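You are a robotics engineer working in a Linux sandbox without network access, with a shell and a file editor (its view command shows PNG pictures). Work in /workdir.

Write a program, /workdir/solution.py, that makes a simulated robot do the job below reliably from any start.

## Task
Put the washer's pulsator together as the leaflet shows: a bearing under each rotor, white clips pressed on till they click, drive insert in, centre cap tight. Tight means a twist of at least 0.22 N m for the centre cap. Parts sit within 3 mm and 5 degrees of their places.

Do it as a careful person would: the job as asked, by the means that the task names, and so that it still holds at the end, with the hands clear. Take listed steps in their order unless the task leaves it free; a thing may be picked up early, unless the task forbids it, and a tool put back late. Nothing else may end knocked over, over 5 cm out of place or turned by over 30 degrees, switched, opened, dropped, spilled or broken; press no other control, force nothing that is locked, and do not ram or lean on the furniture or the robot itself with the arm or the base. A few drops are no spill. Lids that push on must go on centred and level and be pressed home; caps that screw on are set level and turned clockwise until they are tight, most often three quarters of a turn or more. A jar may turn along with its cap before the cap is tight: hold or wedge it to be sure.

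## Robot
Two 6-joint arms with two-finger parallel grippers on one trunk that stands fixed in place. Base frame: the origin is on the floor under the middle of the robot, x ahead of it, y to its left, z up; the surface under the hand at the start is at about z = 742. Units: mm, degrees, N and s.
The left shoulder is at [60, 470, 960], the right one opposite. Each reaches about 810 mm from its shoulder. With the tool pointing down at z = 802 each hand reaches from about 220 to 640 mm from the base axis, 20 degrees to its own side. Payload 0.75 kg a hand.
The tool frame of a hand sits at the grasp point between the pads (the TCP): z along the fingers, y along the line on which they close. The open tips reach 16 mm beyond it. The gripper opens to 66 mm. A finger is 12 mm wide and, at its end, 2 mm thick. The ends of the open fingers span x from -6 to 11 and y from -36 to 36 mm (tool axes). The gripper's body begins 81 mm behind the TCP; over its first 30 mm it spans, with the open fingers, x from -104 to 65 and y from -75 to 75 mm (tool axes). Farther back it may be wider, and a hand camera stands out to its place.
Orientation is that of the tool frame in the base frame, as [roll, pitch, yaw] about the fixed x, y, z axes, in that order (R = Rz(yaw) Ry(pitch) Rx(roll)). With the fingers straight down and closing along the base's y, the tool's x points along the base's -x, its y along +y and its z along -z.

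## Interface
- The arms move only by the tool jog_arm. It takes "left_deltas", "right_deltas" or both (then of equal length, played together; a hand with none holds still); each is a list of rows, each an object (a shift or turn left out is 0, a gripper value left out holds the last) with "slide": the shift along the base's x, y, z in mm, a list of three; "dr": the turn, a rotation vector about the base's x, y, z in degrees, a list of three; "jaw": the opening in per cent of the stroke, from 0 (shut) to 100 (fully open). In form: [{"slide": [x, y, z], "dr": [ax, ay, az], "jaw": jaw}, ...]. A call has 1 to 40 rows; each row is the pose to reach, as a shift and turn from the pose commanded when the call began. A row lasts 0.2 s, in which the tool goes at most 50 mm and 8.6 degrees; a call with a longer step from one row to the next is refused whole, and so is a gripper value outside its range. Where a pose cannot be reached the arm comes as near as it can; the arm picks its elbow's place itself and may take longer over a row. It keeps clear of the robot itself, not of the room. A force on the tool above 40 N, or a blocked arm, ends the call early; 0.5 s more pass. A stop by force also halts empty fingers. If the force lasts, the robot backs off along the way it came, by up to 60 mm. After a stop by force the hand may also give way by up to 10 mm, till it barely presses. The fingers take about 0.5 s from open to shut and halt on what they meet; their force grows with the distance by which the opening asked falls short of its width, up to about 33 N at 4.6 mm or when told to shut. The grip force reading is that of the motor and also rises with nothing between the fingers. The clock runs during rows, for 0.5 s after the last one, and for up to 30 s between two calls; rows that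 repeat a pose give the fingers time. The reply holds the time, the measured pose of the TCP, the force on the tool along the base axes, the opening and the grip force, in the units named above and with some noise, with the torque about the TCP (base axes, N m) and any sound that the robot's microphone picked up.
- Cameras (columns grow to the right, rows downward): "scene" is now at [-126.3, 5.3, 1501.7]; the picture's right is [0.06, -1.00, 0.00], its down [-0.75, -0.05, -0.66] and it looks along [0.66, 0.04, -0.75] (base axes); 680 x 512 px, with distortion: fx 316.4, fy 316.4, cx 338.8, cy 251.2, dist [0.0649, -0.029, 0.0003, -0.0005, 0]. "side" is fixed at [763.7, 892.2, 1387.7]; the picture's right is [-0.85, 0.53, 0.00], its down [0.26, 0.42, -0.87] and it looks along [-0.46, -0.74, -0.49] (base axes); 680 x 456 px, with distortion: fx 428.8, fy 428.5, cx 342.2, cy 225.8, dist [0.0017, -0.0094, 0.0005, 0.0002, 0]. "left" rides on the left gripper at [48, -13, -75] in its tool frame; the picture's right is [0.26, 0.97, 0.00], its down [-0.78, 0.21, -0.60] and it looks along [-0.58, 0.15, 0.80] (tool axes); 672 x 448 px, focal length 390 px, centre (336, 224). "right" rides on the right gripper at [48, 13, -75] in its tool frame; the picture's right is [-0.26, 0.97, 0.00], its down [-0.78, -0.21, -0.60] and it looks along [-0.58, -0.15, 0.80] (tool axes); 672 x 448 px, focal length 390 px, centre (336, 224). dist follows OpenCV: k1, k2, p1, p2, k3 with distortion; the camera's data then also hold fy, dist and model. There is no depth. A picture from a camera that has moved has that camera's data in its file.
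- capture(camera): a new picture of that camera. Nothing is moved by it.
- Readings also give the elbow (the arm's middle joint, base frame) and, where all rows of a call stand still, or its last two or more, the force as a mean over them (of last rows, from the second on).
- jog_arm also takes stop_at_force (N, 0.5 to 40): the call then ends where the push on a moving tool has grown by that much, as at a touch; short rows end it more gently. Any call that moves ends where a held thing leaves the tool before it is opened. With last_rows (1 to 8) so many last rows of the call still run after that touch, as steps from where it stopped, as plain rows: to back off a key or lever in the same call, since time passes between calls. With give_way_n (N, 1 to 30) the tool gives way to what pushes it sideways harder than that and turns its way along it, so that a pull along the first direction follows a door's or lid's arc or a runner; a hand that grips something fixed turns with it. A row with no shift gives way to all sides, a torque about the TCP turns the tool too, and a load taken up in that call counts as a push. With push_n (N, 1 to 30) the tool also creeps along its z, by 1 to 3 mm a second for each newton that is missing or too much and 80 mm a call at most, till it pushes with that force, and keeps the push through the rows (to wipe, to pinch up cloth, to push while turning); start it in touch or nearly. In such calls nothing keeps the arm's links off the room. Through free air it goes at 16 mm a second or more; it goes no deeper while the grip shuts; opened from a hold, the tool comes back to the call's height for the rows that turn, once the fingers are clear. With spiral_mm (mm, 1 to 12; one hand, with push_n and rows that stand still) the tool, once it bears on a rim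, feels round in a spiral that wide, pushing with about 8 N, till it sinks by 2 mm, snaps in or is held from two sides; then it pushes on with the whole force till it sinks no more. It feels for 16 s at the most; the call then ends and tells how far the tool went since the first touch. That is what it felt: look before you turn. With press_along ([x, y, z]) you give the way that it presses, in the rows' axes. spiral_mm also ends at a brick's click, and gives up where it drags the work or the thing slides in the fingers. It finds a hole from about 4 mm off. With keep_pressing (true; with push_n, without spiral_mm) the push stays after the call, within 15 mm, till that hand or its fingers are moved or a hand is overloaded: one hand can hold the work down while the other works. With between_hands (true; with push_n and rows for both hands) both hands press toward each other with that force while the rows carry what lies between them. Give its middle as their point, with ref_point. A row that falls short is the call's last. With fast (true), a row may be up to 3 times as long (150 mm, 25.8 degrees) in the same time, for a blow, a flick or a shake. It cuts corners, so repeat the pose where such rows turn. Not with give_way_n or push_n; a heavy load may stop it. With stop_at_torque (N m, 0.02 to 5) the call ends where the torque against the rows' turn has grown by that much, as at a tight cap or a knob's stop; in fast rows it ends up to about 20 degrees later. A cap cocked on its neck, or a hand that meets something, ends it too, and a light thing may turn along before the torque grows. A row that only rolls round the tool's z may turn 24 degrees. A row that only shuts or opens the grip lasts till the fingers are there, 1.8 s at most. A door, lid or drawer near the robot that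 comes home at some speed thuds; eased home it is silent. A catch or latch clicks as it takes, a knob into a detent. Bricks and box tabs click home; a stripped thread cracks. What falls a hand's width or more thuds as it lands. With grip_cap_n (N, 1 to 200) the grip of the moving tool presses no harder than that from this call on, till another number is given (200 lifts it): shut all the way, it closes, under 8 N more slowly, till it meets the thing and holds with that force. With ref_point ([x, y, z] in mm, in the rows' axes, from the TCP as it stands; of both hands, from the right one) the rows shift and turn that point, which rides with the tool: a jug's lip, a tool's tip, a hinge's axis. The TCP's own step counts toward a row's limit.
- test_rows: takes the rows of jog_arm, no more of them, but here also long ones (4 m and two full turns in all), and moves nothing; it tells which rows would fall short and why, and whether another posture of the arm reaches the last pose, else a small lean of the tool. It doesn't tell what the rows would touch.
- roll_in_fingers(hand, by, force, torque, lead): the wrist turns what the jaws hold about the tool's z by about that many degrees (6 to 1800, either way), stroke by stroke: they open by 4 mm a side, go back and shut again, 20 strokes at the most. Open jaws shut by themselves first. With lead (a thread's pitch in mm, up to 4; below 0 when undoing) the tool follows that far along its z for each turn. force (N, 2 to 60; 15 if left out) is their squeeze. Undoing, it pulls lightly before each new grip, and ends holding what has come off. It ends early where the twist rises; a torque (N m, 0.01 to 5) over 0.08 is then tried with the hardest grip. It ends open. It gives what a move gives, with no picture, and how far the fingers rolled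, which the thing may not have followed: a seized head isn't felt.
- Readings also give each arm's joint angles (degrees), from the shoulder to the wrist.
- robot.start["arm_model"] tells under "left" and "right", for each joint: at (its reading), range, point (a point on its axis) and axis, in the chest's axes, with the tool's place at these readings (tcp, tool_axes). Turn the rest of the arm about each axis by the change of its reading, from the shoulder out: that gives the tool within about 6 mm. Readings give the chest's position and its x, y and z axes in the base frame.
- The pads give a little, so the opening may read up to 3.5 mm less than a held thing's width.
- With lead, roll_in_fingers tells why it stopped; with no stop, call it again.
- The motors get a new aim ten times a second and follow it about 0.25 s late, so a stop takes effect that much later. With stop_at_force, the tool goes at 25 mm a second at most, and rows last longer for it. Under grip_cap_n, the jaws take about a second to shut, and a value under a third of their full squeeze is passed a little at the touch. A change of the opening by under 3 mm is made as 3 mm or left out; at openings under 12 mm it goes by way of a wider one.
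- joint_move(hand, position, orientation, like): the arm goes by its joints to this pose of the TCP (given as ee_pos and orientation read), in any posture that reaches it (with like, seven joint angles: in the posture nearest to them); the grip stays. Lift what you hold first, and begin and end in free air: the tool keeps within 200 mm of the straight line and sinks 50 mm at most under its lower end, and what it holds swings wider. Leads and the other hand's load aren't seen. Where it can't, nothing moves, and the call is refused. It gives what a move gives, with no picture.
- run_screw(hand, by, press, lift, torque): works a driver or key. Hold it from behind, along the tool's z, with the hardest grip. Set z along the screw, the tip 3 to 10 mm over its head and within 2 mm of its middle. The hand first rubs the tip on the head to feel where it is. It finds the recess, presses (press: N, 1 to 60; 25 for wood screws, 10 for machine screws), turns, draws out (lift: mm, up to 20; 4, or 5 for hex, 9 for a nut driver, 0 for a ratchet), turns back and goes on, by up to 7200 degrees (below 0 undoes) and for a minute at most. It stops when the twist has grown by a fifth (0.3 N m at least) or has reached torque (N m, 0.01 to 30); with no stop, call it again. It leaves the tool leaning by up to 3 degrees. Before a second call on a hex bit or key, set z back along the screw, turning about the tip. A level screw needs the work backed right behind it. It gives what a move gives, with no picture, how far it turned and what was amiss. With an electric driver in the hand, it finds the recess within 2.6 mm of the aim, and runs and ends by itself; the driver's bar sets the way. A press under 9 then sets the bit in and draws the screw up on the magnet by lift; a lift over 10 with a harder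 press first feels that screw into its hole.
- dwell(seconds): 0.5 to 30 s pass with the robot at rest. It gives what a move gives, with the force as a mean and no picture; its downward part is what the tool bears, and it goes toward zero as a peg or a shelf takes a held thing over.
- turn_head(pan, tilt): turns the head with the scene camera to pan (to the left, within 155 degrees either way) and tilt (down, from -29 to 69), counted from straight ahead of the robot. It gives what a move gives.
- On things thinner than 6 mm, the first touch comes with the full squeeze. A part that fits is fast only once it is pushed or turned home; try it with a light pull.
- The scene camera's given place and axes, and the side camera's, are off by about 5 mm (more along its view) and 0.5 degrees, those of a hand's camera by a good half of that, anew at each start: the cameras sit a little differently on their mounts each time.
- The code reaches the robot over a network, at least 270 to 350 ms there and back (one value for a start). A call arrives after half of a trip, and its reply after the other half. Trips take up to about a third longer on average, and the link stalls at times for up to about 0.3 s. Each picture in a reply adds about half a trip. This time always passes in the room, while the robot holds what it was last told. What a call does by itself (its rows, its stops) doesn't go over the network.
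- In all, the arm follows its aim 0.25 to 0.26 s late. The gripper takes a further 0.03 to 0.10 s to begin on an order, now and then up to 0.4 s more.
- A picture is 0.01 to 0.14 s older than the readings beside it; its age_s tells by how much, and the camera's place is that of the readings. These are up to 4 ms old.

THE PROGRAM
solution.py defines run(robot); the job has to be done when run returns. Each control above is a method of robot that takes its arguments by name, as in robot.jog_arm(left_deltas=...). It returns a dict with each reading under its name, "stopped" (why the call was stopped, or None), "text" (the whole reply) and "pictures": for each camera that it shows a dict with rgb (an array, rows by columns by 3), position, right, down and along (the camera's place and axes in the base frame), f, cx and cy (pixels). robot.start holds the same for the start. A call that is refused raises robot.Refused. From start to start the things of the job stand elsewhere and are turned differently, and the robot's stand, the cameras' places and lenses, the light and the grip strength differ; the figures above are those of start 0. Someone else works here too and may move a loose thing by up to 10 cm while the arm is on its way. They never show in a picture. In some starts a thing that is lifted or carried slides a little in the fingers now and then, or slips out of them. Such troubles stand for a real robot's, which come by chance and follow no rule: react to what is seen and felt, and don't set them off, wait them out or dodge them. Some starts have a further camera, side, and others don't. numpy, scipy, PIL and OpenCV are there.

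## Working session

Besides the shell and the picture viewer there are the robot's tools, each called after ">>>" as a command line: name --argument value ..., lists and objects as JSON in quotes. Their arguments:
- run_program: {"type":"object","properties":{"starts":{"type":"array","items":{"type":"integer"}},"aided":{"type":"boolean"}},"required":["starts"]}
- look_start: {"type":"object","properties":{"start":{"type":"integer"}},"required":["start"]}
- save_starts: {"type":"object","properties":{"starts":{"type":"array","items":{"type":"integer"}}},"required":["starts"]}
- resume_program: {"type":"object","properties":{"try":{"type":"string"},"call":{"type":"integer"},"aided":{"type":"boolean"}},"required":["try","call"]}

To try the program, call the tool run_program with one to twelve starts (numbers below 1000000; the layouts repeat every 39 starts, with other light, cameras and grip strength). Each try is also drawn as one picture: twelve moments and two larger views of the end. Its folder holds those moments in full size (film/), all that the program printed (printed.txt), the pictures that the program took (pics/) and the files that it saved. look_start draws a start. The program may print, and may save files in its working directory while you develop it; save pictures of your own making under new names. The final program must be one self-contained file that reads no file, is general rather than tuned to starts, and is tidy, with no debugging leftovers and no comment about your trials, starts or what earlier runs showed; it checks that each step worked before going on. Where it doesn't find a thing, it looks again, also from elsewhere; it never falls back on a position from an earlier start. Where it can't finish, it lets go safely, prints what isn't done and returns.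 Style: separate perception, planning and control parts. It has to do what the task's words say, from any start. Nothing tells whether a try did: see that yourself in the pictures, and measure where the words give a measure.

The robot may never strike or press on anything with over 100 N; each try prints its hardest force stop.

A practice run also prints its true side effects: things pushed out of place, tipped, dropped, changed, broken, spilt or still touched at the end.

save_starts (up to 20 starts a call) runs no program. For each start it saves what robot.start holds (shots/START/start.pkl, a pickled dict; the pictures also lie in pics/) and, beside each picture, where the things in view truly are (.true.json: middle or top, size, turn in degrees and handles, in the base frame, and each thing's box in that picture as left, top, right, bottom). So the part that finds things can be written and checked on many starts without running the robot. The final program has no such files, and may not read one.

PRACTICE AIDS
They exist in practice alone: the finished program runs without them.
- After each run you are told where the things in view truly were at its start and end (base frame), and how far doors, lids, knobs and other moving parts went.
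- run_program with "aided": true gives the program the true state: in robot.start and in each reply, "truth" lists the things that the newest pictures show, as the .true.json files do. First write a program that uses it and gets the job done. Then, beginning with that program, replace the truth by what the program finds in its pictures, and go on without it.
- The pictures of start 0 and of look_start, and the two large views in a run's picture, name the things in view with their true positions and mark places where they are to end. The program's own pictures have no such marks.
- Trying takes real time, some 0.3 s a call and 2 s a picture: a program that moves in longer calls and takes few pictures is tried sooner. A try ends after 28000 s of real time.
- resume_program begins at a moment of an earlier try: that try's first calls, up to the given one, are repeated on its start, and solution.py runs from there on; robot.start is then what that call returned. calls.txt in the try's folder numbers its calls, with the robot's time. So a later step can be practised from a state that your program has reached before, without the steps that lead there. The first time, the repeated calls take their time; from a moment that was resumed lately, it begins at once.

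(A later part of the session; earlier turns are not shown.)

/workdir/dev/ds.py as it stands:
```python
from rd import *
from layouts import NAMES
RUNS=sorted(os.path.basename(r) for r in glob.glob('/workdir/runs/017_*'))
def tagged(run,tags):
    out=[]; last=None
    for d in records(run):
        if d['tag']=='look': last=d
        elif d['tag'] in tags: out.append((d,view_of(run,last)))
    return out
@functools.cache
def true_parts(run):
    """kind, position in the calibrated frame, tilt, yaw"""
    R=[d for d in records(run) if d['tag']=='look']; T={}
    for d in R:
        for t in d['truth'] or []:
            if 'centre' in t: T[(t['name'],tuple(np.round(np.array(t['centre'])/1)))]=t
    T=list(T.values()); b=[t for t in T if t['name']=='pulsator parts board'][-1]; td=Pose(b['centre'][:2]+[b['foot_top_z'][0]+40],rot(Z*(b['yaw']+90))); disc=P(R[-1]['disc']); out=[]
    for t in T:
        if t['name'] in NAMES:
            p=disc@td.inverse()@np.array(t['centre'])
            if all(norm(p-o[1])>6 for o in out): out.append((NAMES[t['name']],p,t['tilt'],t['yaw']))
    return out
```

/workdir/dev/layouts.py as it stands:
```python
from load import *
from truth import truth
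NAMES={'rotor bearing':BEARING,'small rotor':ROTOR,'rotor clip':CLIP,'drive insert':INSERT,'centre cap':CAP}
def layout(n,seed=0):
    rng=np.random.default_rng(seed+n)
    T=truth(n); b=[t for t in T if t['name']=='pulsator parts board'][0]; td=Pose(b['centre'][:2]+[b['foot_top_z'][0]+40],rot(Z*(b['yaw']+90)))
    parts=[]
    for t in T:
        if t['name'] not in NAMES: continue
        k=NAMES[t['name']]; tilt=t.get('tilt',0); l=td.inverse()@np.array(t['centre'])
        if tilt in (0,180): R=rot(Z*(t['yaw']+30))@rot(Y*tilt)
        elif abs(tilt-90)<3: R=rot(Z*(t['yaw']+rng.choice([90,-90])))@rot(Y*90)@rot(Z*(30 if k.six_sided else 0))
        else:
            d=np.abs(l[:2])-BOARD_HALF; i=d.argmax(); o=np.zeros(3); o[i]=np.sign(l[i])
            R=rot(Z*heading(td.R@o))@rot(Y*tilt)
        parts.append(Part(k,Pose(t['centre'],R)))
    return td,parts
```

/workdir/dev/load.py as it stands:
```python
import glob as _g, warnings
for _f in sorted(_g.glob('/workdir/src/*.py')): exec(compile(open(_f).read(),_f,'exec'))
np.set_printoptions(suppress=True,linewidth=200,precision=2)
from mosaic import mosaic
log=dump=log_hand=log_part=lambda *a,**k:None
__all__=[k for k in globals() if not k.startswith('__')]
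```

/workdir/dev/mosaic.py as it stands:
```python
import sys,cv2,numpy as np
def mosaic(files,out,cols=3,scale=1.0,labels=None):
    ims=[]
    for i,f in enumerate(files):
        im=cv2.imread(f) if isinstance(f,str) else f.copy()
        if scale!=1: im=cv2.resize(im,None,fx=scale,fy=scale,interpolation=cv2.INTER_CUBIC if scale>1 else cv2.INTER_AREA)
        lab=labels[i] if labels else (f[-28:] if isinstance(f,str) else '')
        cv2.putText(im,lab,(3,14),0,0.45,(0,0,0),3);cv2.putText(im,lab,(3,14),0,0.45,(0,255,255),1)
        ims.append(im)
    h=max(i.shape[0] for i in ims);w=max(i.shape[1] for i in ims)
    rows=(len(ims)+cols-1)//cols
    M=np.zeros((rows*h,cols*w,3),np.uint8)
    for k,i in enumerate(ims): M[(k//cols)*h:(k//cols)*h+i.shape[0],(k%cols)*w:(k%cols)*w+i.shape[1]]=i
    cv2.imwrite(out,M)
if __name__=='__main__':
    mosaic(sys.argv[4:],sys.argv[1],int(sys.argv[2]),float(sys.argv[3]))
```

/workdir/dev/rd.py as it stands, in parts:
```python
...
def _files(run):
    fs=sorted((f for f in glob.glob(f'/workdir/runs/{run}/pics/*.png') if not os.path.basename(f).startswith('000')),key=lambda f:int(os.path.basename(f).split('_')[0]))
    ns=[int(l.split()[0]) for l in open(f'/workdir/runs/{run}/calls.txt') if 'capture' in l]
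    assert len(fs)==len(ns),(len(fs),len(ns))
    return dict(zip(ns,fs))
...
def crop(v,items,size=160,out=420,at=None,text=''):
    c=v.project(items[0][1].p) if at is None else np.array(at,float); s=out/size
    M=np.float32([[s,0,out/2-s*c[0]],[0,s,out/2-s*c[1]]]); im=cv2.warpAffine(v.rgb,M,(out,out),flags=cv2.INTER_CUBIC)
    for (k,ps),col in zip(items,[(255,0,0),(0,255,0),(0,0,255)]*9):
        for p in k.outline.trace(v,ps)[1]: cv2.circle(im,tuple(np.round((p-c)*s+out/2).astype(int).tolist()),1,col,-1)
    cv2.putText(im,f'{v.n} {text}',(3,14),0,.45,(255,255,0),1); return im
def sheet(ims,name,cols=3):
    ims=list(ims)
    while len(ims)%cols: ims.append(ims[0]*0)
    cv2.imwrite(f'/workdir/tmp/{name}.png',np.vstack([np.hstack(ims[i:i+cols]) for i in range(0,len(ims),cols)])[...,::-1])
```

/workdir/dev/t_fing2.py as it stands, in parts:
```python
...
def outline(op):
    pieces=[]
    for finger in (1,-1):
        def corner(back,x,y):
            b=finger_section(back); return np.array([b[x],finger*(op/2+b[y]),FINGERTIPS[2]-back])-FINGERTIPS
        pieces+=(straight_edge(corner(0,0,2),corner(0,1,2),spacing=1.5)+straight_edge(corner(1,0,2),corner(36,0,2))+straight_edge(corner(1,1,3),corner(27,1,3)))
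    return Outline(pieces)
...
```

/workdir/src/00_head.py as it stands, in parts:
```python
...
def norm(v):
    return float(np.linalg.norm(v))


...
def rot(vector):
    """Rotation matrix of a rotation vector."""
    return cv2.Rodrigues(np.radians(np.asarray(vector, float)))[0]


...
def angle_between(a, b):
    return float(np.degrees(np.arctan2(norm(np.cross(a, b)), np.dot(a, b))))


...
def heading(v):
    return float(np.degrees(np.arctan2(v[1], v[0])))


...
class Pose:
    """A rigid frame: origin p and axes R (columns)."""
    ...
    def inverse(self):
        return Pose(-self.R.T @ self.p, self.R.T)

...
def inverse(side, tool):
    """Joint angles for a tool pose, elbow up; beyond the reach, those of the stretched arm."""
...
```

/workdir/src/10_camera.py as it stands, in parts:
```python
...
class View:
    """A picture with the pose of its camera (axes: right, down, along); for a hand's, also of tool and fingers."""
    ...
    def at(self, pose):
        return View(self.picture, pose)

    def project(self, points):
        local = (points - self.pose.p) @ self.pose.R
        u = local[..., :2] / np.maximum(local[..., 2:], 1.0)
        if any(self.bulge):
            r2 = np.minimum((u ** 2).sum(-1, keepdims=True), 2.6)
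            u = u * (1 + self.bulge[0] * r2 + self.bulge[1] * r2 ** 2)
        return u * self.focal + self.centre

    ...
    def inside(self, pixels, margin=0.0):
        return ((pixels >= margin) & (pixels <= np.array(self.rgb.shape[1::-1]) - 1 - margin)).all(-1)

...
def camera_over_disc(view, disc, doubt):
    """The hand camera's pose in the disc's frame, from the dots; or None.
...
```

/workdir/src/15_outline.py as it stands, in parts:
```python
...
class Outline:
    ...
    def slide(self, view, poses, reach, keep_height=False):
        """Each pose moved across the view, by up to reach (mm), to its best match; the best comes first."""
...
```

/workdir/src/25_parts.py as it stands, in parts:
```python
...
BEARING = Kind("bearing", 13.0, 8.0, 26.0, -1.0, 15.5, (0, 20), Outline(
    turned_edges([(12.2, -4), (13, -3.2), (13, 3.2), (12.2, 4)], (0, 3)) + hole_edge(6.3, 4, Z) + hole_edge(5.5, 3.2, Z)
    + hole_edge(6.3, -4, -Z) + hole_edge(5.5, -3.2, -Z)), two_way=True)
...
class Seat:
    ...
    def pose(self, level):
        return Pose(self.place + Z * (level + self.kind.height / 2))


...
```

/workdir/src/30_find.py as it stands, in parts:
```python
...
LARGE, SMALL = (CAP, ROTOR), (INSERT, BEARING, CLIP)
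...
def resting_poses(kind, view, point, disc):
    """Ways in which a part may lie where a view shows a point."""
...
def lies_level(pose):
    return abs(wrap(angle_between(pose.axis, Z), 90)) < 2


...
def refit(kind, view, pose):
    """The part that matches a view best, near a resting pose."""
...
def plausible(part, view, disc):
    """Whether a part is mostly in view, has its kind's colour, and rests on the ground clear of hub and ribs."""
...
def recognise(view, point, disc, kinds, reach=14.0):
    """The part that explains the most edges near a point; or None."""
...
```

View /workdir/runs/037_start226/film.png

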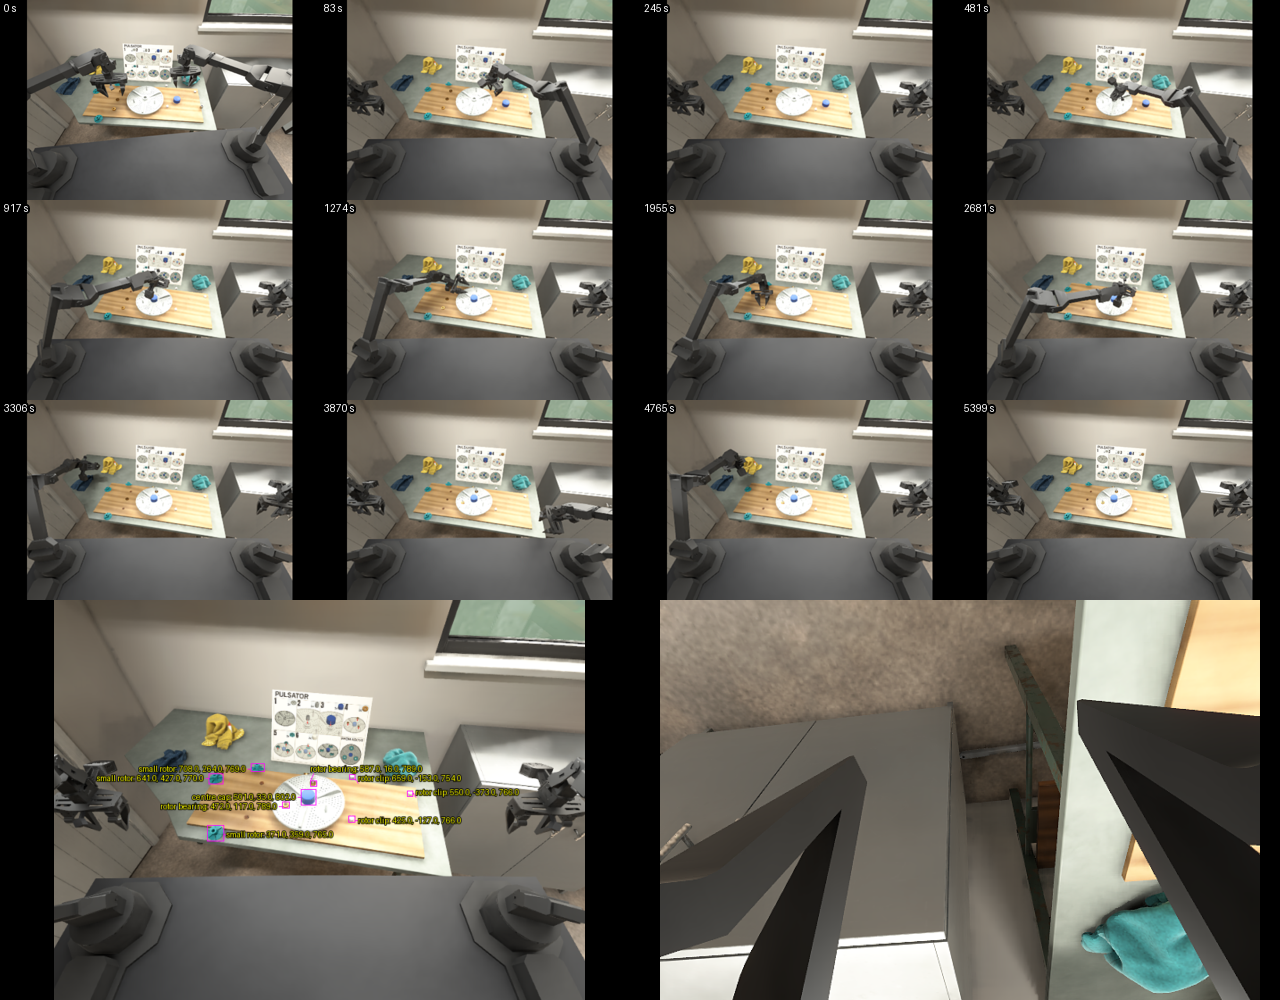

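```bash
cd /workdir && ls runs/037_start226/pics | head -6; cat runs/037_start226/pics/$(ls runs/037_start226/pics | grep json | sed -n 20p); cat dev/rd.py; cat dev/fits.py; cat dev/common.py; cat dev/harness.py
```

```text
000_left.json
000_left.png
000_right.json
000_right.png
000_scene.json
000_scene.png
{"position": [459.3, -356.7, 1049.4], "right": [-0.4906, -0.8656, -0.0994], "down": [-0.857, 0.4589, 0.2345], "along": [-0.1573, 0.2003, -0.9671], "f": 389.5, "cx": 336.0, "cy": 224.0, "age_s": 0.036}import pickle,glob,sys
from load import *
def records(run):
    f=open(f'/workdir/runs/{run}/D.pkl','rb'); out=[]
    while 1:
        try: out.append(pickle.load(f))
        except EOFError: return out
import functools,os
@functools.cache
def _files(run):
    fs=sorted((f for f in glob.glob(f'/workdir/runs/{run}/pics/*.png') if not os.path.basename(f).startswith('000')),key=lambda f:int(os.path.basename(f).split('_')[0]))
    ns=[int(l.split()[0]) for l in open(f'/workdir/runs/{run}/calls.txt') if 'capture' in l]
    assert len(fs)==len(ns),(len(fs),len(ns))
    return dict(zip(ns,fs))
def pic_file(run,n): return _files(run)[n]
def P(t): return Pose(*t)
def view_of(run,d):
    rgb=cv2.imread(pic_file(run,d['n']))[...,::-1].copy()
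    v=View({**d['pic'],'rgb':rgb},P(d['cam']),P(d['tool']),d['gap']); v.n=d['n']; v.truth=d.get('truth'); v.disc=P(d['disc']) if d['disc'] else None; return v
BYNAME={k.name:k for k in (INSERT,CAP,BEARING,ROTOR,CLIP)}
def crop(v,items,size=160,out=420,at=None,text=''):
    c=v.project(items[0][1].p) if at is None else np.array(at,float); s=out/size
    M=np.float32([[s,0,out/2-s*c[0]],[0,s,out/2-s*c[1]]]); im=cv2.warpAffine(v.rgb,M,(out,out),flags=cv2.INTER_CUBIC)
    for (k,ps),col in zip(items,[(255,0,0),(0,255,0),(0,0,255)]*9):
        for p in k.outline.trace(v,ps)[1]: cv2.circle(im,tuple(np.round((p-c)*s+out/2).astype(int).tolist()),1,col,-1)
    cv2.putText(im,f'{v.n} {text}',(3,14),0,.45,(255,255,0),1); return im
def sheet(ims,name,cols=3):
    ims=list(ims)
    while len(ims)%cols: ims.append(ims[0]*0)
    cv2.imwrite(f'/workdir/tmp/{name}.png',np.vstack([np.hstack(ims[i:i+cols]) for i in range(0,len(ims),cols)])[...,::-1])
from rd import *
def fits(run,what=None,lo=0,hi=1e9):
    last=None
    for d in records(run):
        if d['tag']=='look': last=d
        elif d['tag']=='fit' and (what is None or d['what'] in what) and lo<=d['n']<=hi: yield d,view_of(run,last)
if __name__=='__main__':
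    ims=[]
    for a in sys.argv[1:]:
        run,what,lo,hi=a.split(':')
        for d,v in fits(run.replace('_','_start'),what.split(',') if what else None,int(lo),int(hi)):
            k=BYNAME[d['kind']]; ps=P(d['pose']); ims.append(crop(v,[(k,ps)],(k.radius*2+30)*390/(v.pose.inverse()@ps.p)[2],240,text=f"{run} {d['what']} {k.outline.match(v,ps)[0]:.2f}"))
    sheet(ims[:20],'a',min(5,len(ims)))


import pickle, time
np.set_printoptions(suppress=True,linewidth=200,precision=2)
LOG=open('log.txt','w'); DUMP=open('D.pkl','wb'); G={'n':0,'truth':None,'t':0}
def log(*a): print(f"{G['n']:4d}",*[round(x,2) if isinstance(x,float) else x for x in a],file=LOG,flush=True)
def dump(**k): pickle.dump(dict(n=G['n'],**{a:(b.p,b.R) if isinstance(b,Pose) else b for a,b in k.items()}),DUMP); DUMP.flush()
def _wrap():
    call,look=Link.call,Arm.look
    def c(self,name,**k):
        G['n']+=1
        if G['n']==G.get('cap',1550): raise DeadEnd('DEV CAP')
        r=call(self,name,**k)
        if name=='capture': G['truth']=r.get('truth')
        else:
            G['t']=r.get('t',G['t'])
            extra=[l for l in r['text'].split('\n') if l and not l.startswith(('left_','right_','chest','head','t:','stops so far')) and 'joints allow' not in l]
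            if extra: log('  !!',extra)
        return r
    def l(self):
        v=look(self); v.n=G['n']
        dump(tag='look',side=self.side,q=self.q,pic={k:x for k,x in v.picture.items() if k!='rgb'},cam=v.pose,tool=v.tool,gap=v.opening,truth=G['truth'],disc=self.calibration.disc); return v
    Link.call,Arm.look=c,l
_wrap()
NAMES={'rotor bearing':BEARING,'small rotor':ROTOR,'rotor clip':CLIP,'drive insert':INSERT,'centre cap':CAP}
def true_near(kind,p):
    l=[t for t in G['truth'] or [] if NAMES.get(t['name']) is kind]
    if not l: return None
    t=min(l,key=lambda t:norm(t['centre']-p)); return t['centre'],t['yaw'],t.get('tilt',0),t['foot_top_z']
def rel(ps,ref): d=ref.inverse()@ps; return d.p,rotvec(d.R)
def true_disc():
    for t in G['truth'] or []:
        if t['name']=='pulsator disc': G['disc']=Pose(t['centre'][:2]+[t['foot_top_z'][0]+23.6],rot(Z*(t['yaw']+90)))
    return G.get('disc')
def true_on(seat):
    d=true_disc()
    if d is None: return None
    t=true_near(seat.kind,d@seat.place)
    return t and (d.inverse()@np.array(t[0])-seat.pose(0).p,t[2])
def log_part(tag,part,disc):
    if part is None: return log(tag,None)
    t=true_near(part.kind,part.pose.p); dump(tag='fit',kind=part.kind.name,pose=part.pose,what=tag)
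    log(tag,part.kind.name,(disc.inverse()@part.pose.p).round(),'tilt',round(angle_between(part.pose.axis,Z)),part.match,t and ('err',(true_disc()@disc.inverse()@part.pose.p-t[0]).round(),t[2]))
def log_hand(kind,v,e,kept,moved,took):
    t=true_near(kind,e.p)
    log('hand',(kept.p-e.p)@v.tool.R,kind.outline.match(v,kept)[0],'MOVED' if took else 'free',(moved.p-e.p)@v.tool.R,rotvec(moved.R@e.R.T)@v.tool.R,kind.outline.match(v,moved)[0],'gap',v.opening,t and ((t[0]-e.p).round(1),t[2]))
    dump(tag='fit',kind=kind.name,pose=moved if took else kept,what='hand',expected=e)
def finish(w,todo):
    if w.disc is not None:
        w.look_at(w.disc.p,260,slant=35)
        for s in SEATS: log('END',s.name,true_on(s))
    log('RESULT',[s.name for s in todo],G['t'])
def resumed(robot,done=0):
    r=robot.dwell(seconds=0.5); G['n']+=3
    r['pictures']={s:robot.capture(camera=s)['pictures'][s] for s in SIDES}; robot.start=r
    w=Workplace(robot); w.find_disc()
    for s in SEATS[:done]: w.fitted[s]=Part(s.kind,w.disc@s.pose(s.home))
    return w,Fitter(w)cat: dev/harness.py: No such file or directory
```

```bash
cd /workdir && cat dev/load.py; cat > dev/seen.py <<'E'
"""seen.py RUN x y z [lo hi]: crops of raw pictures around a base-frame point"""
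import json
from rd import *
from rd import _files
run=sys.argv[1]; p=np.array(list(map(float,sys.argv[2:5]))); lo,hi=(map(int,sys.argv[5:7]) if len(sys.argv)>5 else (0,9999))
ims=[]
for n,f in _files(run).items():
    if not lo<=n<=hi: continue
    pic=json.load(open(f[:-3]+'json')); v=View({**pic,'rgb':np.zeros((448,672,3),np.uint8)})
    loc=v.pose.inverse()@p
    if loc[2]>0 and v.inside(v.project(p),10) and norm(loc)<520:
        v=View({**pic,'rgb':cv2.imread(f)[...,::-1].copy()}); v.n=n
        ims.append(crop(v,[],130*390/loc[2],200,at=v.project(p),text=f'{norm(loc):.0f} {f[-9:-4]}'))
print(len(ims)); sheet(ims[:42],'a',7)
E
cd dev && python3 seen.py 037_start226 671 45 759 380 1300
```

```text
import glob as _g, warnings
for _f in sorted(_g.glob('/workdir/src/*.py')): exec(compile(open(_f).read(),_f,'exec'))
np.set_printoptions(suppress=True,linewidth=200,precision=2)
from mosaic import mosaic
log=dump=log_hand=log_part=lambda *a,**k:None
__all__=[k for k in globals() if not k.startswith('__')]
93
```

View /workdir/tmp/a.png

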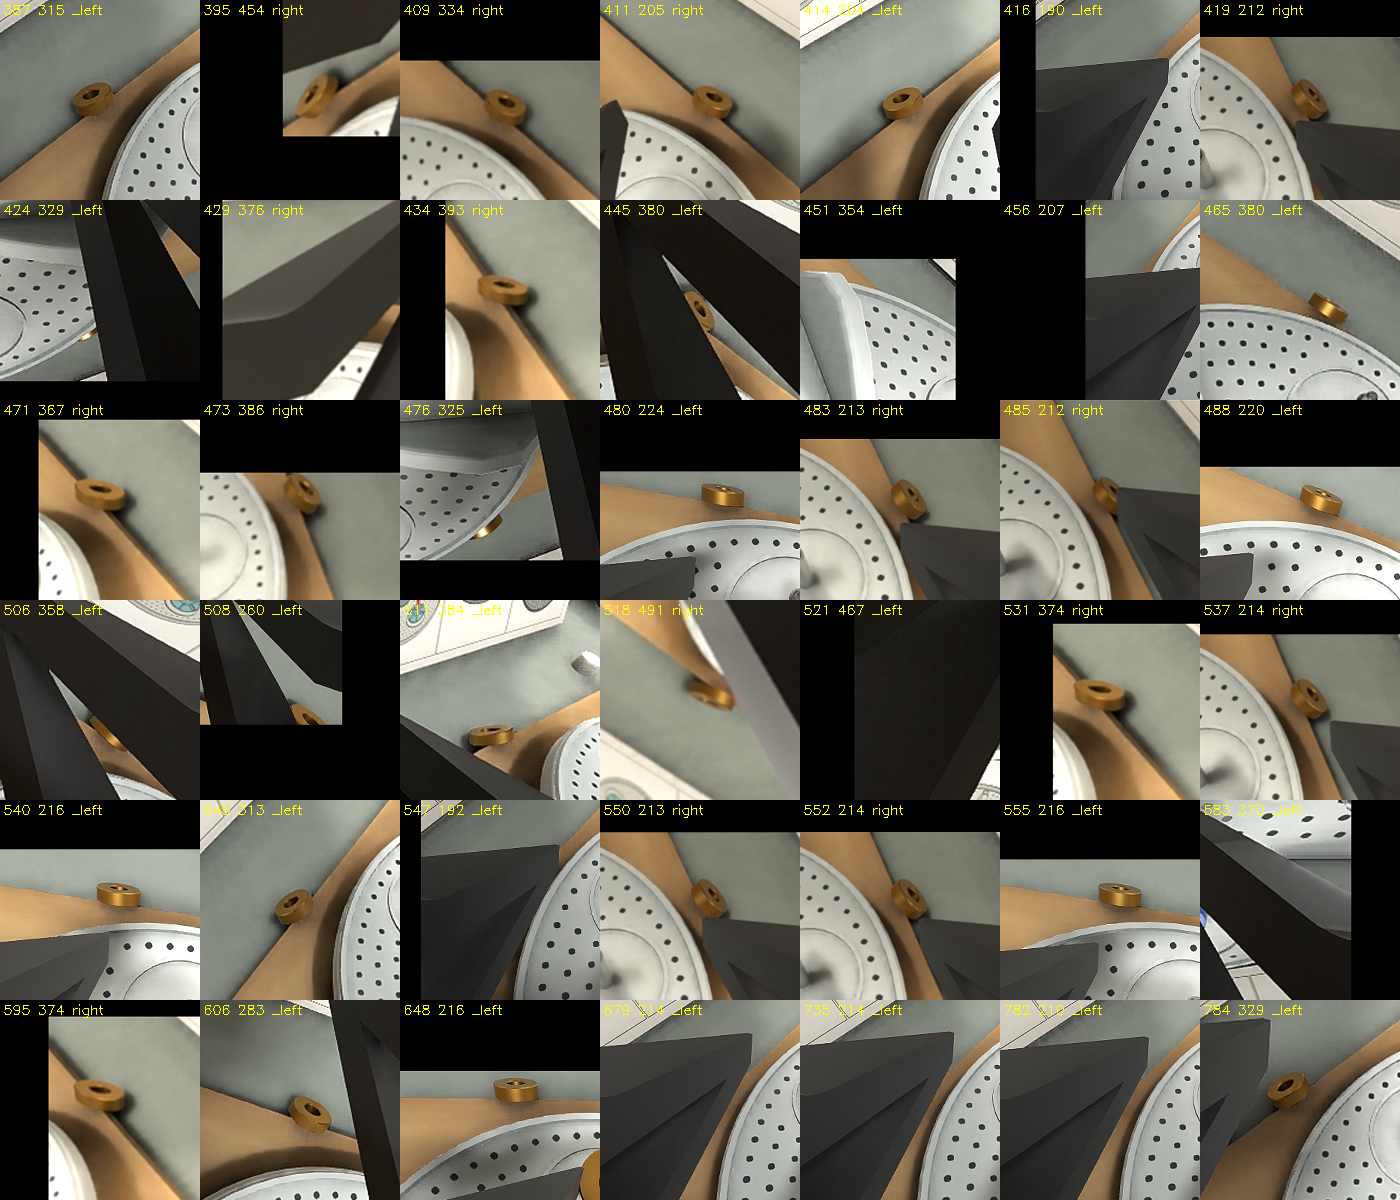

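```bash
cd /workdir/dev && cat > t_tilt.py <<'E'
import json
from rd import *
from rd import _files
run='037_start226'; p=np.array([671,45,759.]); disc=Pose([501,33,792-5.0],rot(Z*-10))
ims=[]
for n in (387,409,411,414,416,419,480,483,485,488,537,540,545,550,552,555):
    f=_files(run)[n]; pic=json.load(open(f[:-3]+'json')); v=View({**pic,'rgb':cv2.imread(f)[...,::-1].copy()})
    c=camera_over_disc(v,disc,60)
    if c is None: print(n,'no disc'); continue
    v=v.at(disc@c); v.n=n
    kind=BEARING
    poses = kind.outline.slide(v, list(resting_poses(kind, v, p, disc)), 14, keep_height=True)
    poses = [pose for pose in poses if lies_level(pose)][:4] + [pose for pose in poses if not lies_level(pose)][:3]
    for ps in poses:
        q=refit(kind,v,ps); print('   ',(disc.inverse()@q.pose.p).round(1),round(angle_between(q.pose.axis,Z)),round(heading(q.pose.axis)),round(q.match,2),plausible(q,v,disc))
    r=recognise(v,p,disc,SMALL)
    print(n,r and (r.kind.name,(disc.inverse()@r.pose.p).round(1),round(angle_between(r.pose.axis,Z)),round(heading(r.pose.axis)),round(r.match,2)))
    ims.append(crop(v,[(r.kind,r.pose)] if r else [],60*390/(v.pose.inverse()@p)[2],240,at=v.project(p)))
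print(disc.inverse()@p)
sheet(ims,'a',6)
E
python3 t_tilt.py; python3 - <<'E'
import pickle
s=pickle.load(open('/workdir/shots/0/start.pkl','rb'))
print(s['arm_model']['left'])
E
```

```text
    [165.6  46.1 -24. ] 0 -171 0.32 False
    [166.8  40.7 -36.1] 0 -82 0.28 True
    [162.7  43.6 -31.6] 26 12 0.42 True
    [167.1  42.4 -31.9] 23 103 0.37 True
    [167.7  42.3 -31.9] 22 63 0.37 True
387 None
    [164.8  44.6 -24. ] 0 19 0.31 False
    [164.9  50.8 -35.9] 0 -74 0.33 False
    [162.2  47.2 -31.3] 28 -25 0.51 True
    [162.2  47.4 -31.5] 29 -29 0.5 True
    [165.3  48.6 -31.7] 22 -114 0.41 True
409 ('bearing', array([162.2,  47.2, -31.3]), 28, -25, 0.51)
    [164.9  44.6 -23.9] 0 -70 0.28 False
    [165.4  49.4 -35.9] 0 -62 0.27 False
    [162.4  47.9 -31.7] 26 -17 0.32 True
    [162.1  46.6 -30.4] 28 -28 0.36 True
    [166.9  49.  -31.7] 18 -145 0.31 True
411 None
    [165.6  40.4 -35.9] 0 0 0.25 False
    [164.9  46.2 -23.8] 0 95 0.25 False
    [164.9  43.6 -30. ] 46 -7 0.77 False
    [162.6  43.9 -30.8] 27 13 0.35 True
    [167.2  42.5 -30.8] 21 113 0.29 True
414 ('clip', array([167.8,  17.2, -30. ]), 90, -4, 0.52)
    [169.1  40.8 -23.9] 0 -157 0.1 False
    [182.7  44.6 -36. ] 0 -58 0.08 True
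    [178.9  42.1 -31.6] 19 -90 0.09 True
    [174.2  38.8 -31.8] 19 -128 0.1 True
    [175.4  38.2 -31.7] 20 -9 0.11 True
416 None
    [163.   44.9 -36.7] 0 54 0.29 False
    [157.2  39.3 -23.8] 0 -175 0.22 True
    [161.2  38.6 -31.4] 19 5 0.36 True
    [161.8  39.4 -31.2] 24 -48 0.34 True
    [160.6  46.6 -31.5] 26 -71 0.32 False
419 None
    [157.8  44.2 -24.1] 0 54 0.25 True
    [166.8  44.9 -35.9] 0 177 0.24 True
    [162.2  45.9 -31.8] 15 -32 0.37 True
    [162.1  45.5 -31.5] 14 -11 0.37 True
    [161.8  43.5 -31.6] 20 20 0.34 True
480 None
    [162.7  44.3 -36.2] 0 -36 0.26 False
    [157.7  34.6 -24.2] 0 -140 0.26 True
    [161.6  40.  -31.4] 23 -46 0.36 False
    [161.1  38.4 -31.1] 20 -4 0.35 True
    [159.9  38.8 -30.4] 23 -108 0.3 False
483 None
    [160.   56.3 -35.7] 0 -120 0.2 False
    [155.3  46.9 -23.9] 0 -135 0.18 True
    [157.5  53.  -31.3] 31 -39 0.28 False
    [159.6  41.8 -32.1] 25 6 0.24 True
    [160.3  46.8 -31. ] 20 -73 0.22 False
485 None
    [165.9  46.  -35.9] 0 -100 0.27 True
    [158.8  44.1 -24.1] 0 27 0.26 True
    [161.4  45.6 -31.3] 17 -24 0.39 True
    [161.9  45.  -31.9] 15 -9 0.39 True
    [161.9  43.4 -32.2] 20 22 0.38 True
488 None
    [162.7  45.1 -36. ] 0 -107 0.25 False
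    [159.2  38.1 -24.5] 0 19 0.25 True
    [161.   39.  -30.7] 19 -59 0.24 False
    [161.   41.5 -30.7] 19 -70 0.28 False
    [165.5  48.4 -30.4] 18 2 0.26 True
537 None
    [164.4  45.1 -36.3] 0 16 0.25 False
    [158.4  43.8 -24.3] 0 14 0.23 True
    [161.3  45.6 -31.3] 19 -43 0.38 True
    [161.1  43.3 -31.3] 21 32 0.38 False
    [160.   45.  -31.2] 24 -15 0.31 True
540 None
    [167.6  38.3 -35.9] 0 138 0.27 True
    [165.1  46.7 -23.9] 0 64 0.27 False
    [167.3  42.  -31.5] 32 3 0.43 True
    [167.7  40.6 -31.7] 23 106 0.33 True
    [167.4  40.8 -31.8] 19 45 0.35 True
545 None
    [162.4  48.1 -36. ] 0 22 0.24 False
    [157.8  41.  -24.3] 0 21 0.2 True
    [161.7  40.1 -31.7] 22 -42 0.36 True
    [161.   38.1 -30.9] 19 -3 0.32 True
    [160.5  47.  -31.5] 20 -71 0.32 False
550 None
    [158.6  40.4 -24.1] 0 -32 0.24 True
    [162.4  46.9 -35.9] 0 -43 0.23 False
    [160.3  44.3 -30. ] 20 -76 0.28 False
    [158.9  45.6 -31.7] 24 -33 0.23 True
    [166.6  48.3 -30.4] 38 -13 0.52 True
552 ('bearing', array([166.6,  48.3, -30.4]), 38, -13, 0.52)
    [165.2  45.7 -36. ] 0 -1 0.28 False
    [159.2  44.3 -23.9] 0 -38 0.27 True
    [161.4  45.9 -31.4] 17 -30 0.39 True
    [161.5  43.7 -31.6] 19 22 0.39 True
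    [160.6  45.2 -31.9] 23 -10 0.36 True
555 None
[165.33  41.34 -28.  ]
{'at': [53.12, 23.15, 0.0, 73.09, 0.02, 84.65, 53.05], 'range': [[-175.0, 175.0], [-104.0, 70.0], [0.0, 0.0], [2.0, 178.0], [-175.0, 175.0], [-105.0, 126.0], [-175.0, 175.0]], 'point': [[60.0, 470.0, -48.0], [60.0, 470.0, 0.0], [60.0, 470.0, 0.0], [163.6, 331.9, 252.4], [283.0, 172.9, 230.7], [342.6, 93.3, 219.8], [341.6, 94.6, 115.1]], 'axis': [[0.0, 0.0, -1.0], [0.7999, 0.6002, 0.0], [0.0, 0.0, 0.0], [0.7999, 0.6002, 0.0], [-0.5966, 0.7951, 0.1087], [0.7998, 0.6002, -0.0003], [0.0096, -0.0123, 0.9999]], 'slides': [False, False, False, False, False, False, False], 'tcp': [340.8, 95.8, 20.1], 'tool_axes': [[-1.0, 0.0002, 0.0088], [0.0003, 0.9999, 0.0123], [-0.0088, 0.0123, -0.9999]]}
```

View /workdir/tmp/a.png

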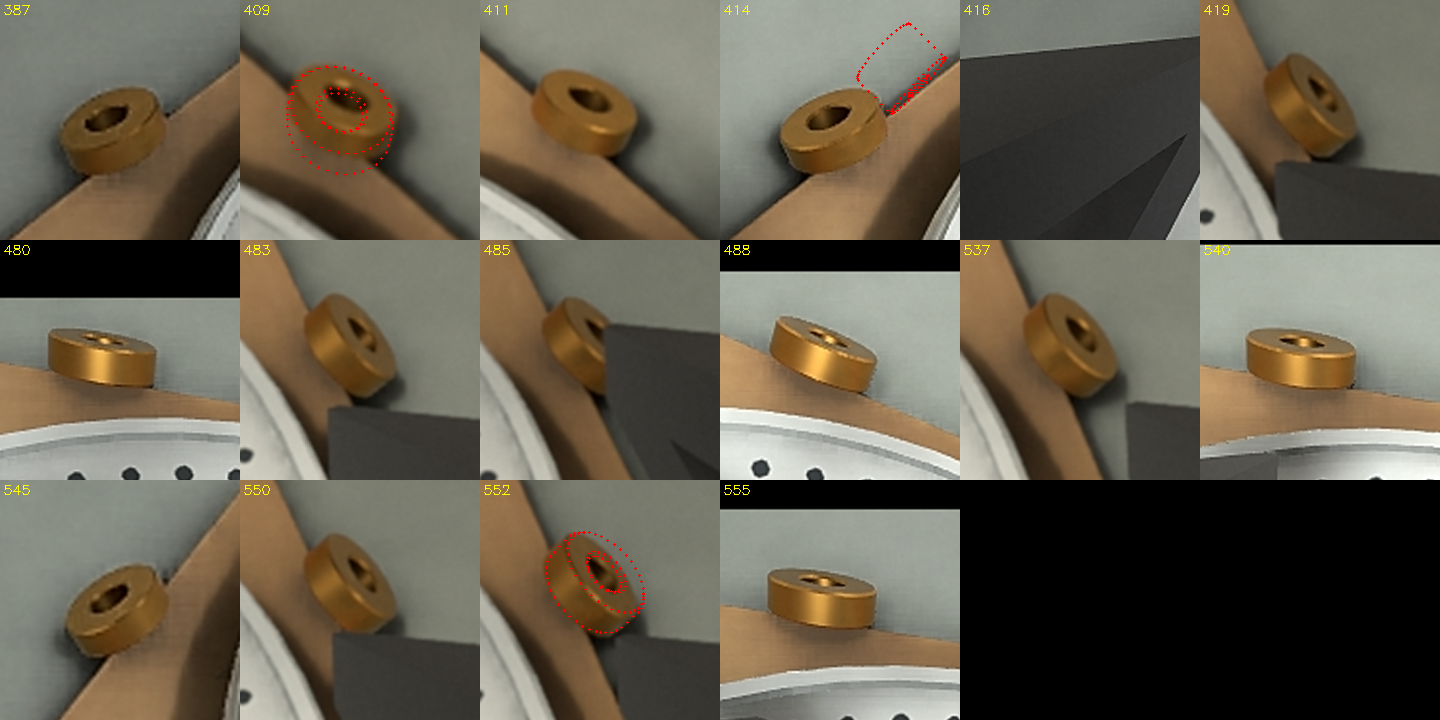

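```bash
cd /workdir && ls dev; cat dev/t_plan.py; cat dev/ed.py; grep -l "held thing left" runs/0[23]*/log.txt | wc -l; ls -d runs/0[23]*/ | wc -l; grep -h "held thing left" runs/03*/log.txt | grep TROUBLE | cut -c1-140 | head -50
```

```text
an5.py
brief.sh
build.sh
cal0.py
common.py
crop0.py
crop1.py
dims.py
dots0.py
dots1.py
dots2.py
ds.py
ed.py
fing0.py
fits.py
kin.py
layouts.py
load.py
mosaic.py
nosight.py
plot.py
pr.sh
rd.py
reach.py
res.py
seen.py
seg.sh
solution_037.py
t78.py
t_clip.py
t_close.py
t_fing.py
t_fing2.py
t_fing3.py
t_hand.py
t_plan.py
t_plan2.py
t_spot.py
t_surv.py
t_tilt.py
tab.py
top.py
truth.py
tw.py
x1.py
x10.py
x11.py
x12.py
x13.py
x14.py
x15.py
x16.py
x17.py
x2.py
x3.py
x4.py
x5.py
x6.py
x7.py
x8.py
x9.py
xhead.py
xlib.py
xpick.py
from layouts import *
import time,sys
for n in map(int,sys.argv[1:]):
    td,parts=layout(n); out=[]; fitted=[]; t0=time.time()
    pt=hard_to_reach(Room(td,parts)); pl=pt is not None and plan_pull(Room(td,parts),pt)
    if pl:
        for p in in_boards_way(Room(td,parts),pl[2]):
            tr=plan_putting_by(Room(td,[o for o in parts if o is not p]),p); out.append(f'BY {p.kind.name} {tr and round(tr.cost)}')
            if tr: p.pose=tr.end.pose
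        out.append(f'PULL{norm(pl[2]):.0f}/{angle_between(pl[1].axis,-Z):.0f}/{abs(wrap(angle_between(pl[1].R[:,1],pl[2]),180)):.0f}')
        for p in parts:
            if ground_level(td.inverse()@p.pose.p)==BOARD_TOP: p.pose=p.pose.shifted(pl[2])
        td=td.shifted(pl[2])
        for p in parts:
            l=td.inverse()@p.pose.p; d=BOARD_HALF+p.kind.radius-np.abs(l[:2])
            if l[2]-p.kind.rest_height(angle_between(p.pose.axis,Z))<-34 and d.min()>0 and lies_level(p.pose): i=d.argmin(); l[i]+=np.sign(l[i])*d[i]; p.pose=Pose(td@l,p.pose.R); out.append('pushed')
            elif not lies_level(p.pose) and d.min()>p.kind.radius+5: p.pose=p.pose.shifted(pl[2])
    for seat in SEATS:
        cands=[p for p in parts if p.kind is seat.kind]
        goal=td@seat.pose(seat.resting)
        room=lambda but:Room(td,[p for p in parts+fitted if p is not but])
        if cands:
            s=''
            for step in range(5):
                tr=cheapest(filter(None,(plan_transfer(room(p),p,goal,0) for p in cands)))
                if tr is None or tr.cost>REGRIP_COST: tr=cheapest(filter(None,(plan_transfer(room(p),p,goal,3) for p in cands)))
                if tr is None: s+=f'FAIL{[(td.inverse()@p.pose.p).round().tolist()+[round(angle_between(p.pose.axis,Z))] for p in cands]}'; parts.remove(cands[0]); break
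                s+=f"{tr.grip.side[0].upper()}{tr.grip.lean}{'b' if tr.grip.from_below else ''}{'c' if tr.grip.on_corners else ''}:{tr.cost:.0f}"+('' if tr.final else f'>{round(angle_between(tr.end.pose.axis,Z))}>')
                if tr.final: parts.remove(tr.part); break
                tr.part.pose=tr.end.pose; cands=[tr.part]
        else: s='-'
        if seat.kind in (BEARING,CLIP):
            pr=plan_press(room(None),seat.kind,td@(seat.place+Z*(seat.mouth+seat.kind.height)),td@(seat.place+Z*(seat.home+seat.kind.height)))
            s+='/NOPRESS' if pr is None else f'/{pr[0][0]}{round(angle_between(pr[1].axis,-Z))}'
        if seat.kind is CAP:
            st=plan_strokes(room(None),td@seat.pose(0)); s+='/NOSTROKE' if st is None else f'/{st[0].side[0]}{st[0].lean}x{5*len(st[1])}'
        fitted.append(Part(seat.kind,td@seat.pose(seat.home))); out.append(s)
    print(n,' '.join(out),f'{time.time()-t0:.0f}s',flush=True)
def sub(f,a,b):
    f='/workdir/'+f; s=open(f).read(); assert s.count(a)==1,(f,a,s.count(a)); open(f,'w').write(s.replace(a,b))
def between(f,a,b,new):
    f='/workdir/'+f; s=open(f).read(); i=s.index(a); j=s.index(b,i) if b else len(s); open(f,'w').write(s[:i]+new+s[j:])
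6
60
 322 TROUBLE the left arm stopped: stopped in row 6 (left hand): the held thing left the tool; the commanded pose is now the measured one
 383 TROUBLE the left arm stopped: stopped in row 1 (left hand): the held thing left the tool; the commanded pose is now the measured one
 444 TROUBLE the left arm stopped: stopped in row 5 (left hand): the held thing left the tool; the commanded pose is now the measured one
 445 TROUBLE the left arm stopped: stopped in row 1 (left hand): the held thing left the tool; the commanded pose is now the measured one
 505 TROUBLE the left arm stopped: stopped in row 5 (left hand): the held thing left the tool; the commanded pose is now the measured one
 566 TROUBLE the left arm stopped: stopped in row 1 (left hand): the held thing left the tool; the commanded pose is now the measured one
 330 TROUBLE the left arm stopped: stopped in row 17 (left hand): the held thing left the tool; the commanded pose is now the measured one
 727 TROUBLE the left arm stopped: stopped in row 5 (left hand): the held thing left the tool; the commanded pose is now the measured one
 346 TROUBLE the left arm stopped: stopped in row 5 (left hand): the held thing left the tool; the commanded pose is now the measured one
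 366 TROUBLE the left arm stopped: stopped in row 3 (left hand): the held thing left the tool; the commanded pose is now the measured one
 693 TROUBLE the right arm stopped: stopped in row 5 (right hand): the held thing left the tool; the commanded pose is now the measured one
 639 TROUBLE the left arm stopped: stopped in row 2 (left hand): the held thing left the tool; the commanded pose is now the measured one
 134 TROUBLE the right arm stopped: stopped in row 21 (right hand): the held thing left the tool; the commanded pose is now the measured one
 160 TROUBLE the left arm stopped: stopped in row 6 (left hand): the held thing left the tool; the commanded pose is now the measured one
 421 TROUBLE the left arm stopped: stopped in row 6 (left hand): the held thing left the tool; the commanded pose is now the measured one
```

```bash
cd /workdir && for f in $(grep -l "held thing left" runs/03[3-6]*/log.txt); do echo "#### $f"; grep -n -B6 -A9 "TROUBLE.*held thing left" $f | cut -c1-170 | grep -v '!!' ; done | head -120; cat dev/t_close.py | head -40
```

```text
#### runs/035_start120/log.txt
326- 688 press 26.0 31.0 [-1.54  1.06 24.78] [-1.17  2.09]
327- 689 press 28.0 31.0 [ 5.37 -0.05 29.19] [-1.3   2.05]
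328- 690 press 30.0 31.01 [ 3.48  0.5  32.05] [-1.22  1.96]
329- 691 press 32.0 31.01 [ 5.96  0.46 34.92] [-1.3   1.88]
330- 692 STROKE 4 29.57 -1.01 False
332: 693 TROUBLE the right arm stopped: stopped in row 5 (right hand): the held thing left the tool; the commanded pose is now the measured one
333- 698 sight [-0.77  1.41  1.7 ] [-0.1  -0.29 -0.88]
334- 698 on seat far bearing 26.52 0.42 0 TRUE (array([ 0.14, -0.39, 23.4 ]), 13)
335- 698 on seat far bearing 23.78 0.75 13 TRUE (array([ 0.14, -0.39, 23.4 ]), 13)
336- 699 pressing right 40.0 0.94
337- 700 sight [-0.45 -0.6  -0.17] [ 0.01 -0.26 -0.44]
338- 706 come down [2.17 0.1  5.47]
339- 712 come down [1.48 0.41 4.74]
340- 718 come down [1.22 1.52 4.77]
341- 724 come down [0.58 0.57 4.72]
#### runs/035_start132/log.txt
288- 628 press 20.0 30.63 [-9.08 -1.99 32.6 ] [ 1.09 -0.65]
289- 629 press 22.0 30.63 [-6.81 -1.4  32.96] [ 1.09 -0.66]
290- 630 press 24.0 30.53 [-5.75 -2.07 34.1 ] [ 1.02 -0.57]
291- 631 STROKE 0 26.9 -4.09 False
292- 633 sight [ 0.23  0.94 -0.17] [ 0.02 -0.27  0.15]
294: 639 TROUBLE the left arm stopped: stopped in row 2 (left hand): the held thing left the tool; the commanded pose is now the measured one
295- 644 sight [7.52 4.74 0.78] [-0.1  -0.18 -1.72]
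296- 644 on seat left bearing 26.01 0.44 0 TRUE (array([ 0.55, -0.07, 23.4 ]), 11)
297- 644 on seat left bearing 23.85 0.79 10 TRUE (array([ 0.55, -0.07, 23.4 ]), 11)
298- 645 pressing left 16.0 0.87
299- 646 sight [-6.67 -4.47 -0.56] [ 0.06 -0.23 -1.61]
300- 652 come down [-1.09 -1.52  4.87]
301- 658 come down [-1.07 -0.93  4.96]
302- 664 come down [-0.86 -1.36  4.57]
303- 670 come down [-0.65 -1.36  4.48]
#### runs/036_start139/log.txt
44- 124 again [-1.42  0.41  0.15] [-0.  -0.   0.1] 0.74
45- 130 again [ 0.34  0.07 -0.76] [-0.    0.   -0.65] 0.7
46- 130 grasp miss [ 0.39 -0.09  1.55]
47- 131 gap 17.9
48- 133 hand [ 0.42 -0.15  0.06] 0.72 free [ 0.52 -0.1  -0.21] [-0.29  0.22  0.24] 0.72 gap 17.9 (array([0.4, 4.4, 1.7]), 0)
50: 134 TROUBLE the right arm stopped: stopped in row 21 (right hand): the held thing left the tool; the commanded pose is now the measured one
51- 139 sight [-0.42  0.53  0.07] [-0.09  0.01  0.06]
52- 139 on seat drive insert 3.7 0.06 0 TRUE (array([-127. , -178. ,  -31.6]), 90)
53- 139 on seat drive insert 1.83 0.09 10 TRUE (array([-127. , -178. ,  -31.6]), 90)
54- 142 sight [0.15 0.18 0.22] [ 0.02 -0.01  0.08]
55- 142 on seat drive insert 5.5 0.06 0 TRUE (array([-127. , -178. ,  -31.6]), 90)
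56- 142 on seat drive insert 2.36 0.13 9 TRUE (array([-127. , -178. ,  -31.6]), 90)
57- 144 sight [0.02 0.3  0.06] [ 0.08 -0.01  0.05]
58- 144 on seat drive insert -0.39 0.04 0 TRUE (array([-127. , -178. ,  -31.6]), 90)
59- 144 on seat drive insert 20.11 0.02 11 TRUE (array([-127. , -178. ,  -31.6]), 90)
--
63- 150 == drive insert left -80 17.53 False 486.4
64- 152 again [-0.73  0.31  0.42] [-0.   -0.   -0.08] 0.85
65- 158 again [ 0.39 -0.1  -0.16] [-0.   -0.01  0.02] 0.86
66- 158 grasp miss [-0.21  0.07  0.83]
67- 159 gap 17.9
69: 160 TROUBLE the left arm stopped: stopped in row 6 (left hand): the held thing left the tool; the commanded pose is now the measured one
70- 165 sight [-0.13 -0.27  0.07] [-0.03 -0.01  0.06]
71- 165 on seat drive insert 13.81 0.05 0 TRUE (array([-126. , -173. ,  -31.6]), 90)
72- 165 on seat drive insert 12.5 0.09 16 TRUE (array([-126. , -173. ,  -31.6]), 90)
73- 167 sight [-0.03 -0.47 -0.19] [ 0.    0.   -0.01]
74- 167 on seat drive insert 12.97 0.09 0 TRUE (array([-126. , -173. ,  -31.6]), 90)
75- 167 on seat drive insert -1.55 0.19 17 TRUE (array([-126. , -173. ,  -31.6]), 90)
76- 169 sight [-0.29  0.04  0.01] [0.04 0.04 0.07]
77- 169 on seat drive insert 5.37 0.09 0 TRUE (array([-126. , -173. ,  -31.6]), 90)
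78- 169 on seat drive insert 1.95 0.11 10 TRUE (array([-126. , -173. ,  -31.6]), 90)
--
211- 411 again [ 0.1  -0.72  0.54] [ 0. -0.  0.] 0.94
212- 417 again [-0.12  0.15 -0.84] [ 0. -0.  0.] 0.86
213- 417 grasp miss [-0.91  0.46 -0.75]
214- 418 gap 24.7
215- 420 hand [-0.11 -0.07 -0.03] 0.83 free [-0.21 -0.04  0.06] [-0.23 -1.73 -0.1 ] 0.83 gap 24.7 (array([-3.3,  4.4, -1.7]), 0)
217: 421 TROUBLE the left arm stopped: stopped in row 6 (left hand): the held thing left the tool; the commanded pose is now the measured one
218- 426 sight [-0.23  0.17  0.18] [ 0.04  0.   -1.42]
219- 426 on seat far bearing 28.75 0.05 0 TRUE (array([-12.76, 216.35, -22.6 ]), 0)
220- 426 on seat far bearing 29.85 0.13 13 TRUE (array([-12.76, 216.35, -22.6 ]), 0)
221- 428 sight [-0.44 -0.21 -0.07] [ 0.02  0.01 -1.4 ]
222- 428 on seat far bearing 12.92 0.07 0 TRUE (array([-12.76, 216.35, -22.6 ]), 0)
223- 428 on seat far bearing 36.58 0.13 16 TRUE (array([-12.76, 216.35, -22.6 ]), 0)
224- 430 sight [0.43 0.3  0.51] [ 0.1  -0.   -1.41]
225- 430 on seat far bearing 16.92 0.12 0 TRUE (array([-12.76, 216.35, -22.6 ]), 0)
226- 430 on seat far bearing 20.12 0.2 15 TRUE (array([-12.76, 216.35, -22.6 ]), 0)
from ds import *
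import collections,time
S=collections.defaultdict(list); bad=[]
for run in RUNS:
    for d,v in tagged(run,['close','second']):
        k,p,tilt,yaw=min(true_parts(run),key=lambda t:norm(t[1]-d['p']))
        R=recognise(v,p+[4,-3,0],v.disc,(CAP,ROTOR) if k.radius>20 else (INSERT,BEARING,CLIP))
        if not R: print('none',run,v.n); continue
        b=R; t=angle_between(b.pose.axis,Z); t=min(t,180-t) if k.two_way else t; e=b.pose.p-p
        rival=0
        S[k.name].append((b.match,norm(e[:2]),abs(e[2]),abs(t-tilt),b.match-rival))
        if b.kind is not k or abs(t-tilt)>8 or norm(e)>7 or b.match<.55: bad.append(crop(v,[(b.kind,b.pose)],k.radius*9,220,text=f'{run[-2:]} {tilt}/{t:.0f} e{norm(e):.0f} {b.match:.2f}'))
for k,s in S.items(): s=np.array(s); print(k,len(s),'match',np.percentile(s[:,0],[0,10,50]),'xy',np.percentile(s[:,1],[50,90,100]),'z',np.percentile(s[:,2],[50,90,100]),'tilt',np.percentile(s[:,3],[50,90,100]),'lead',np.percentile(s[:,4],[0,10]))
print(len(bad)); sheet(bad[:24],'b',6)
```

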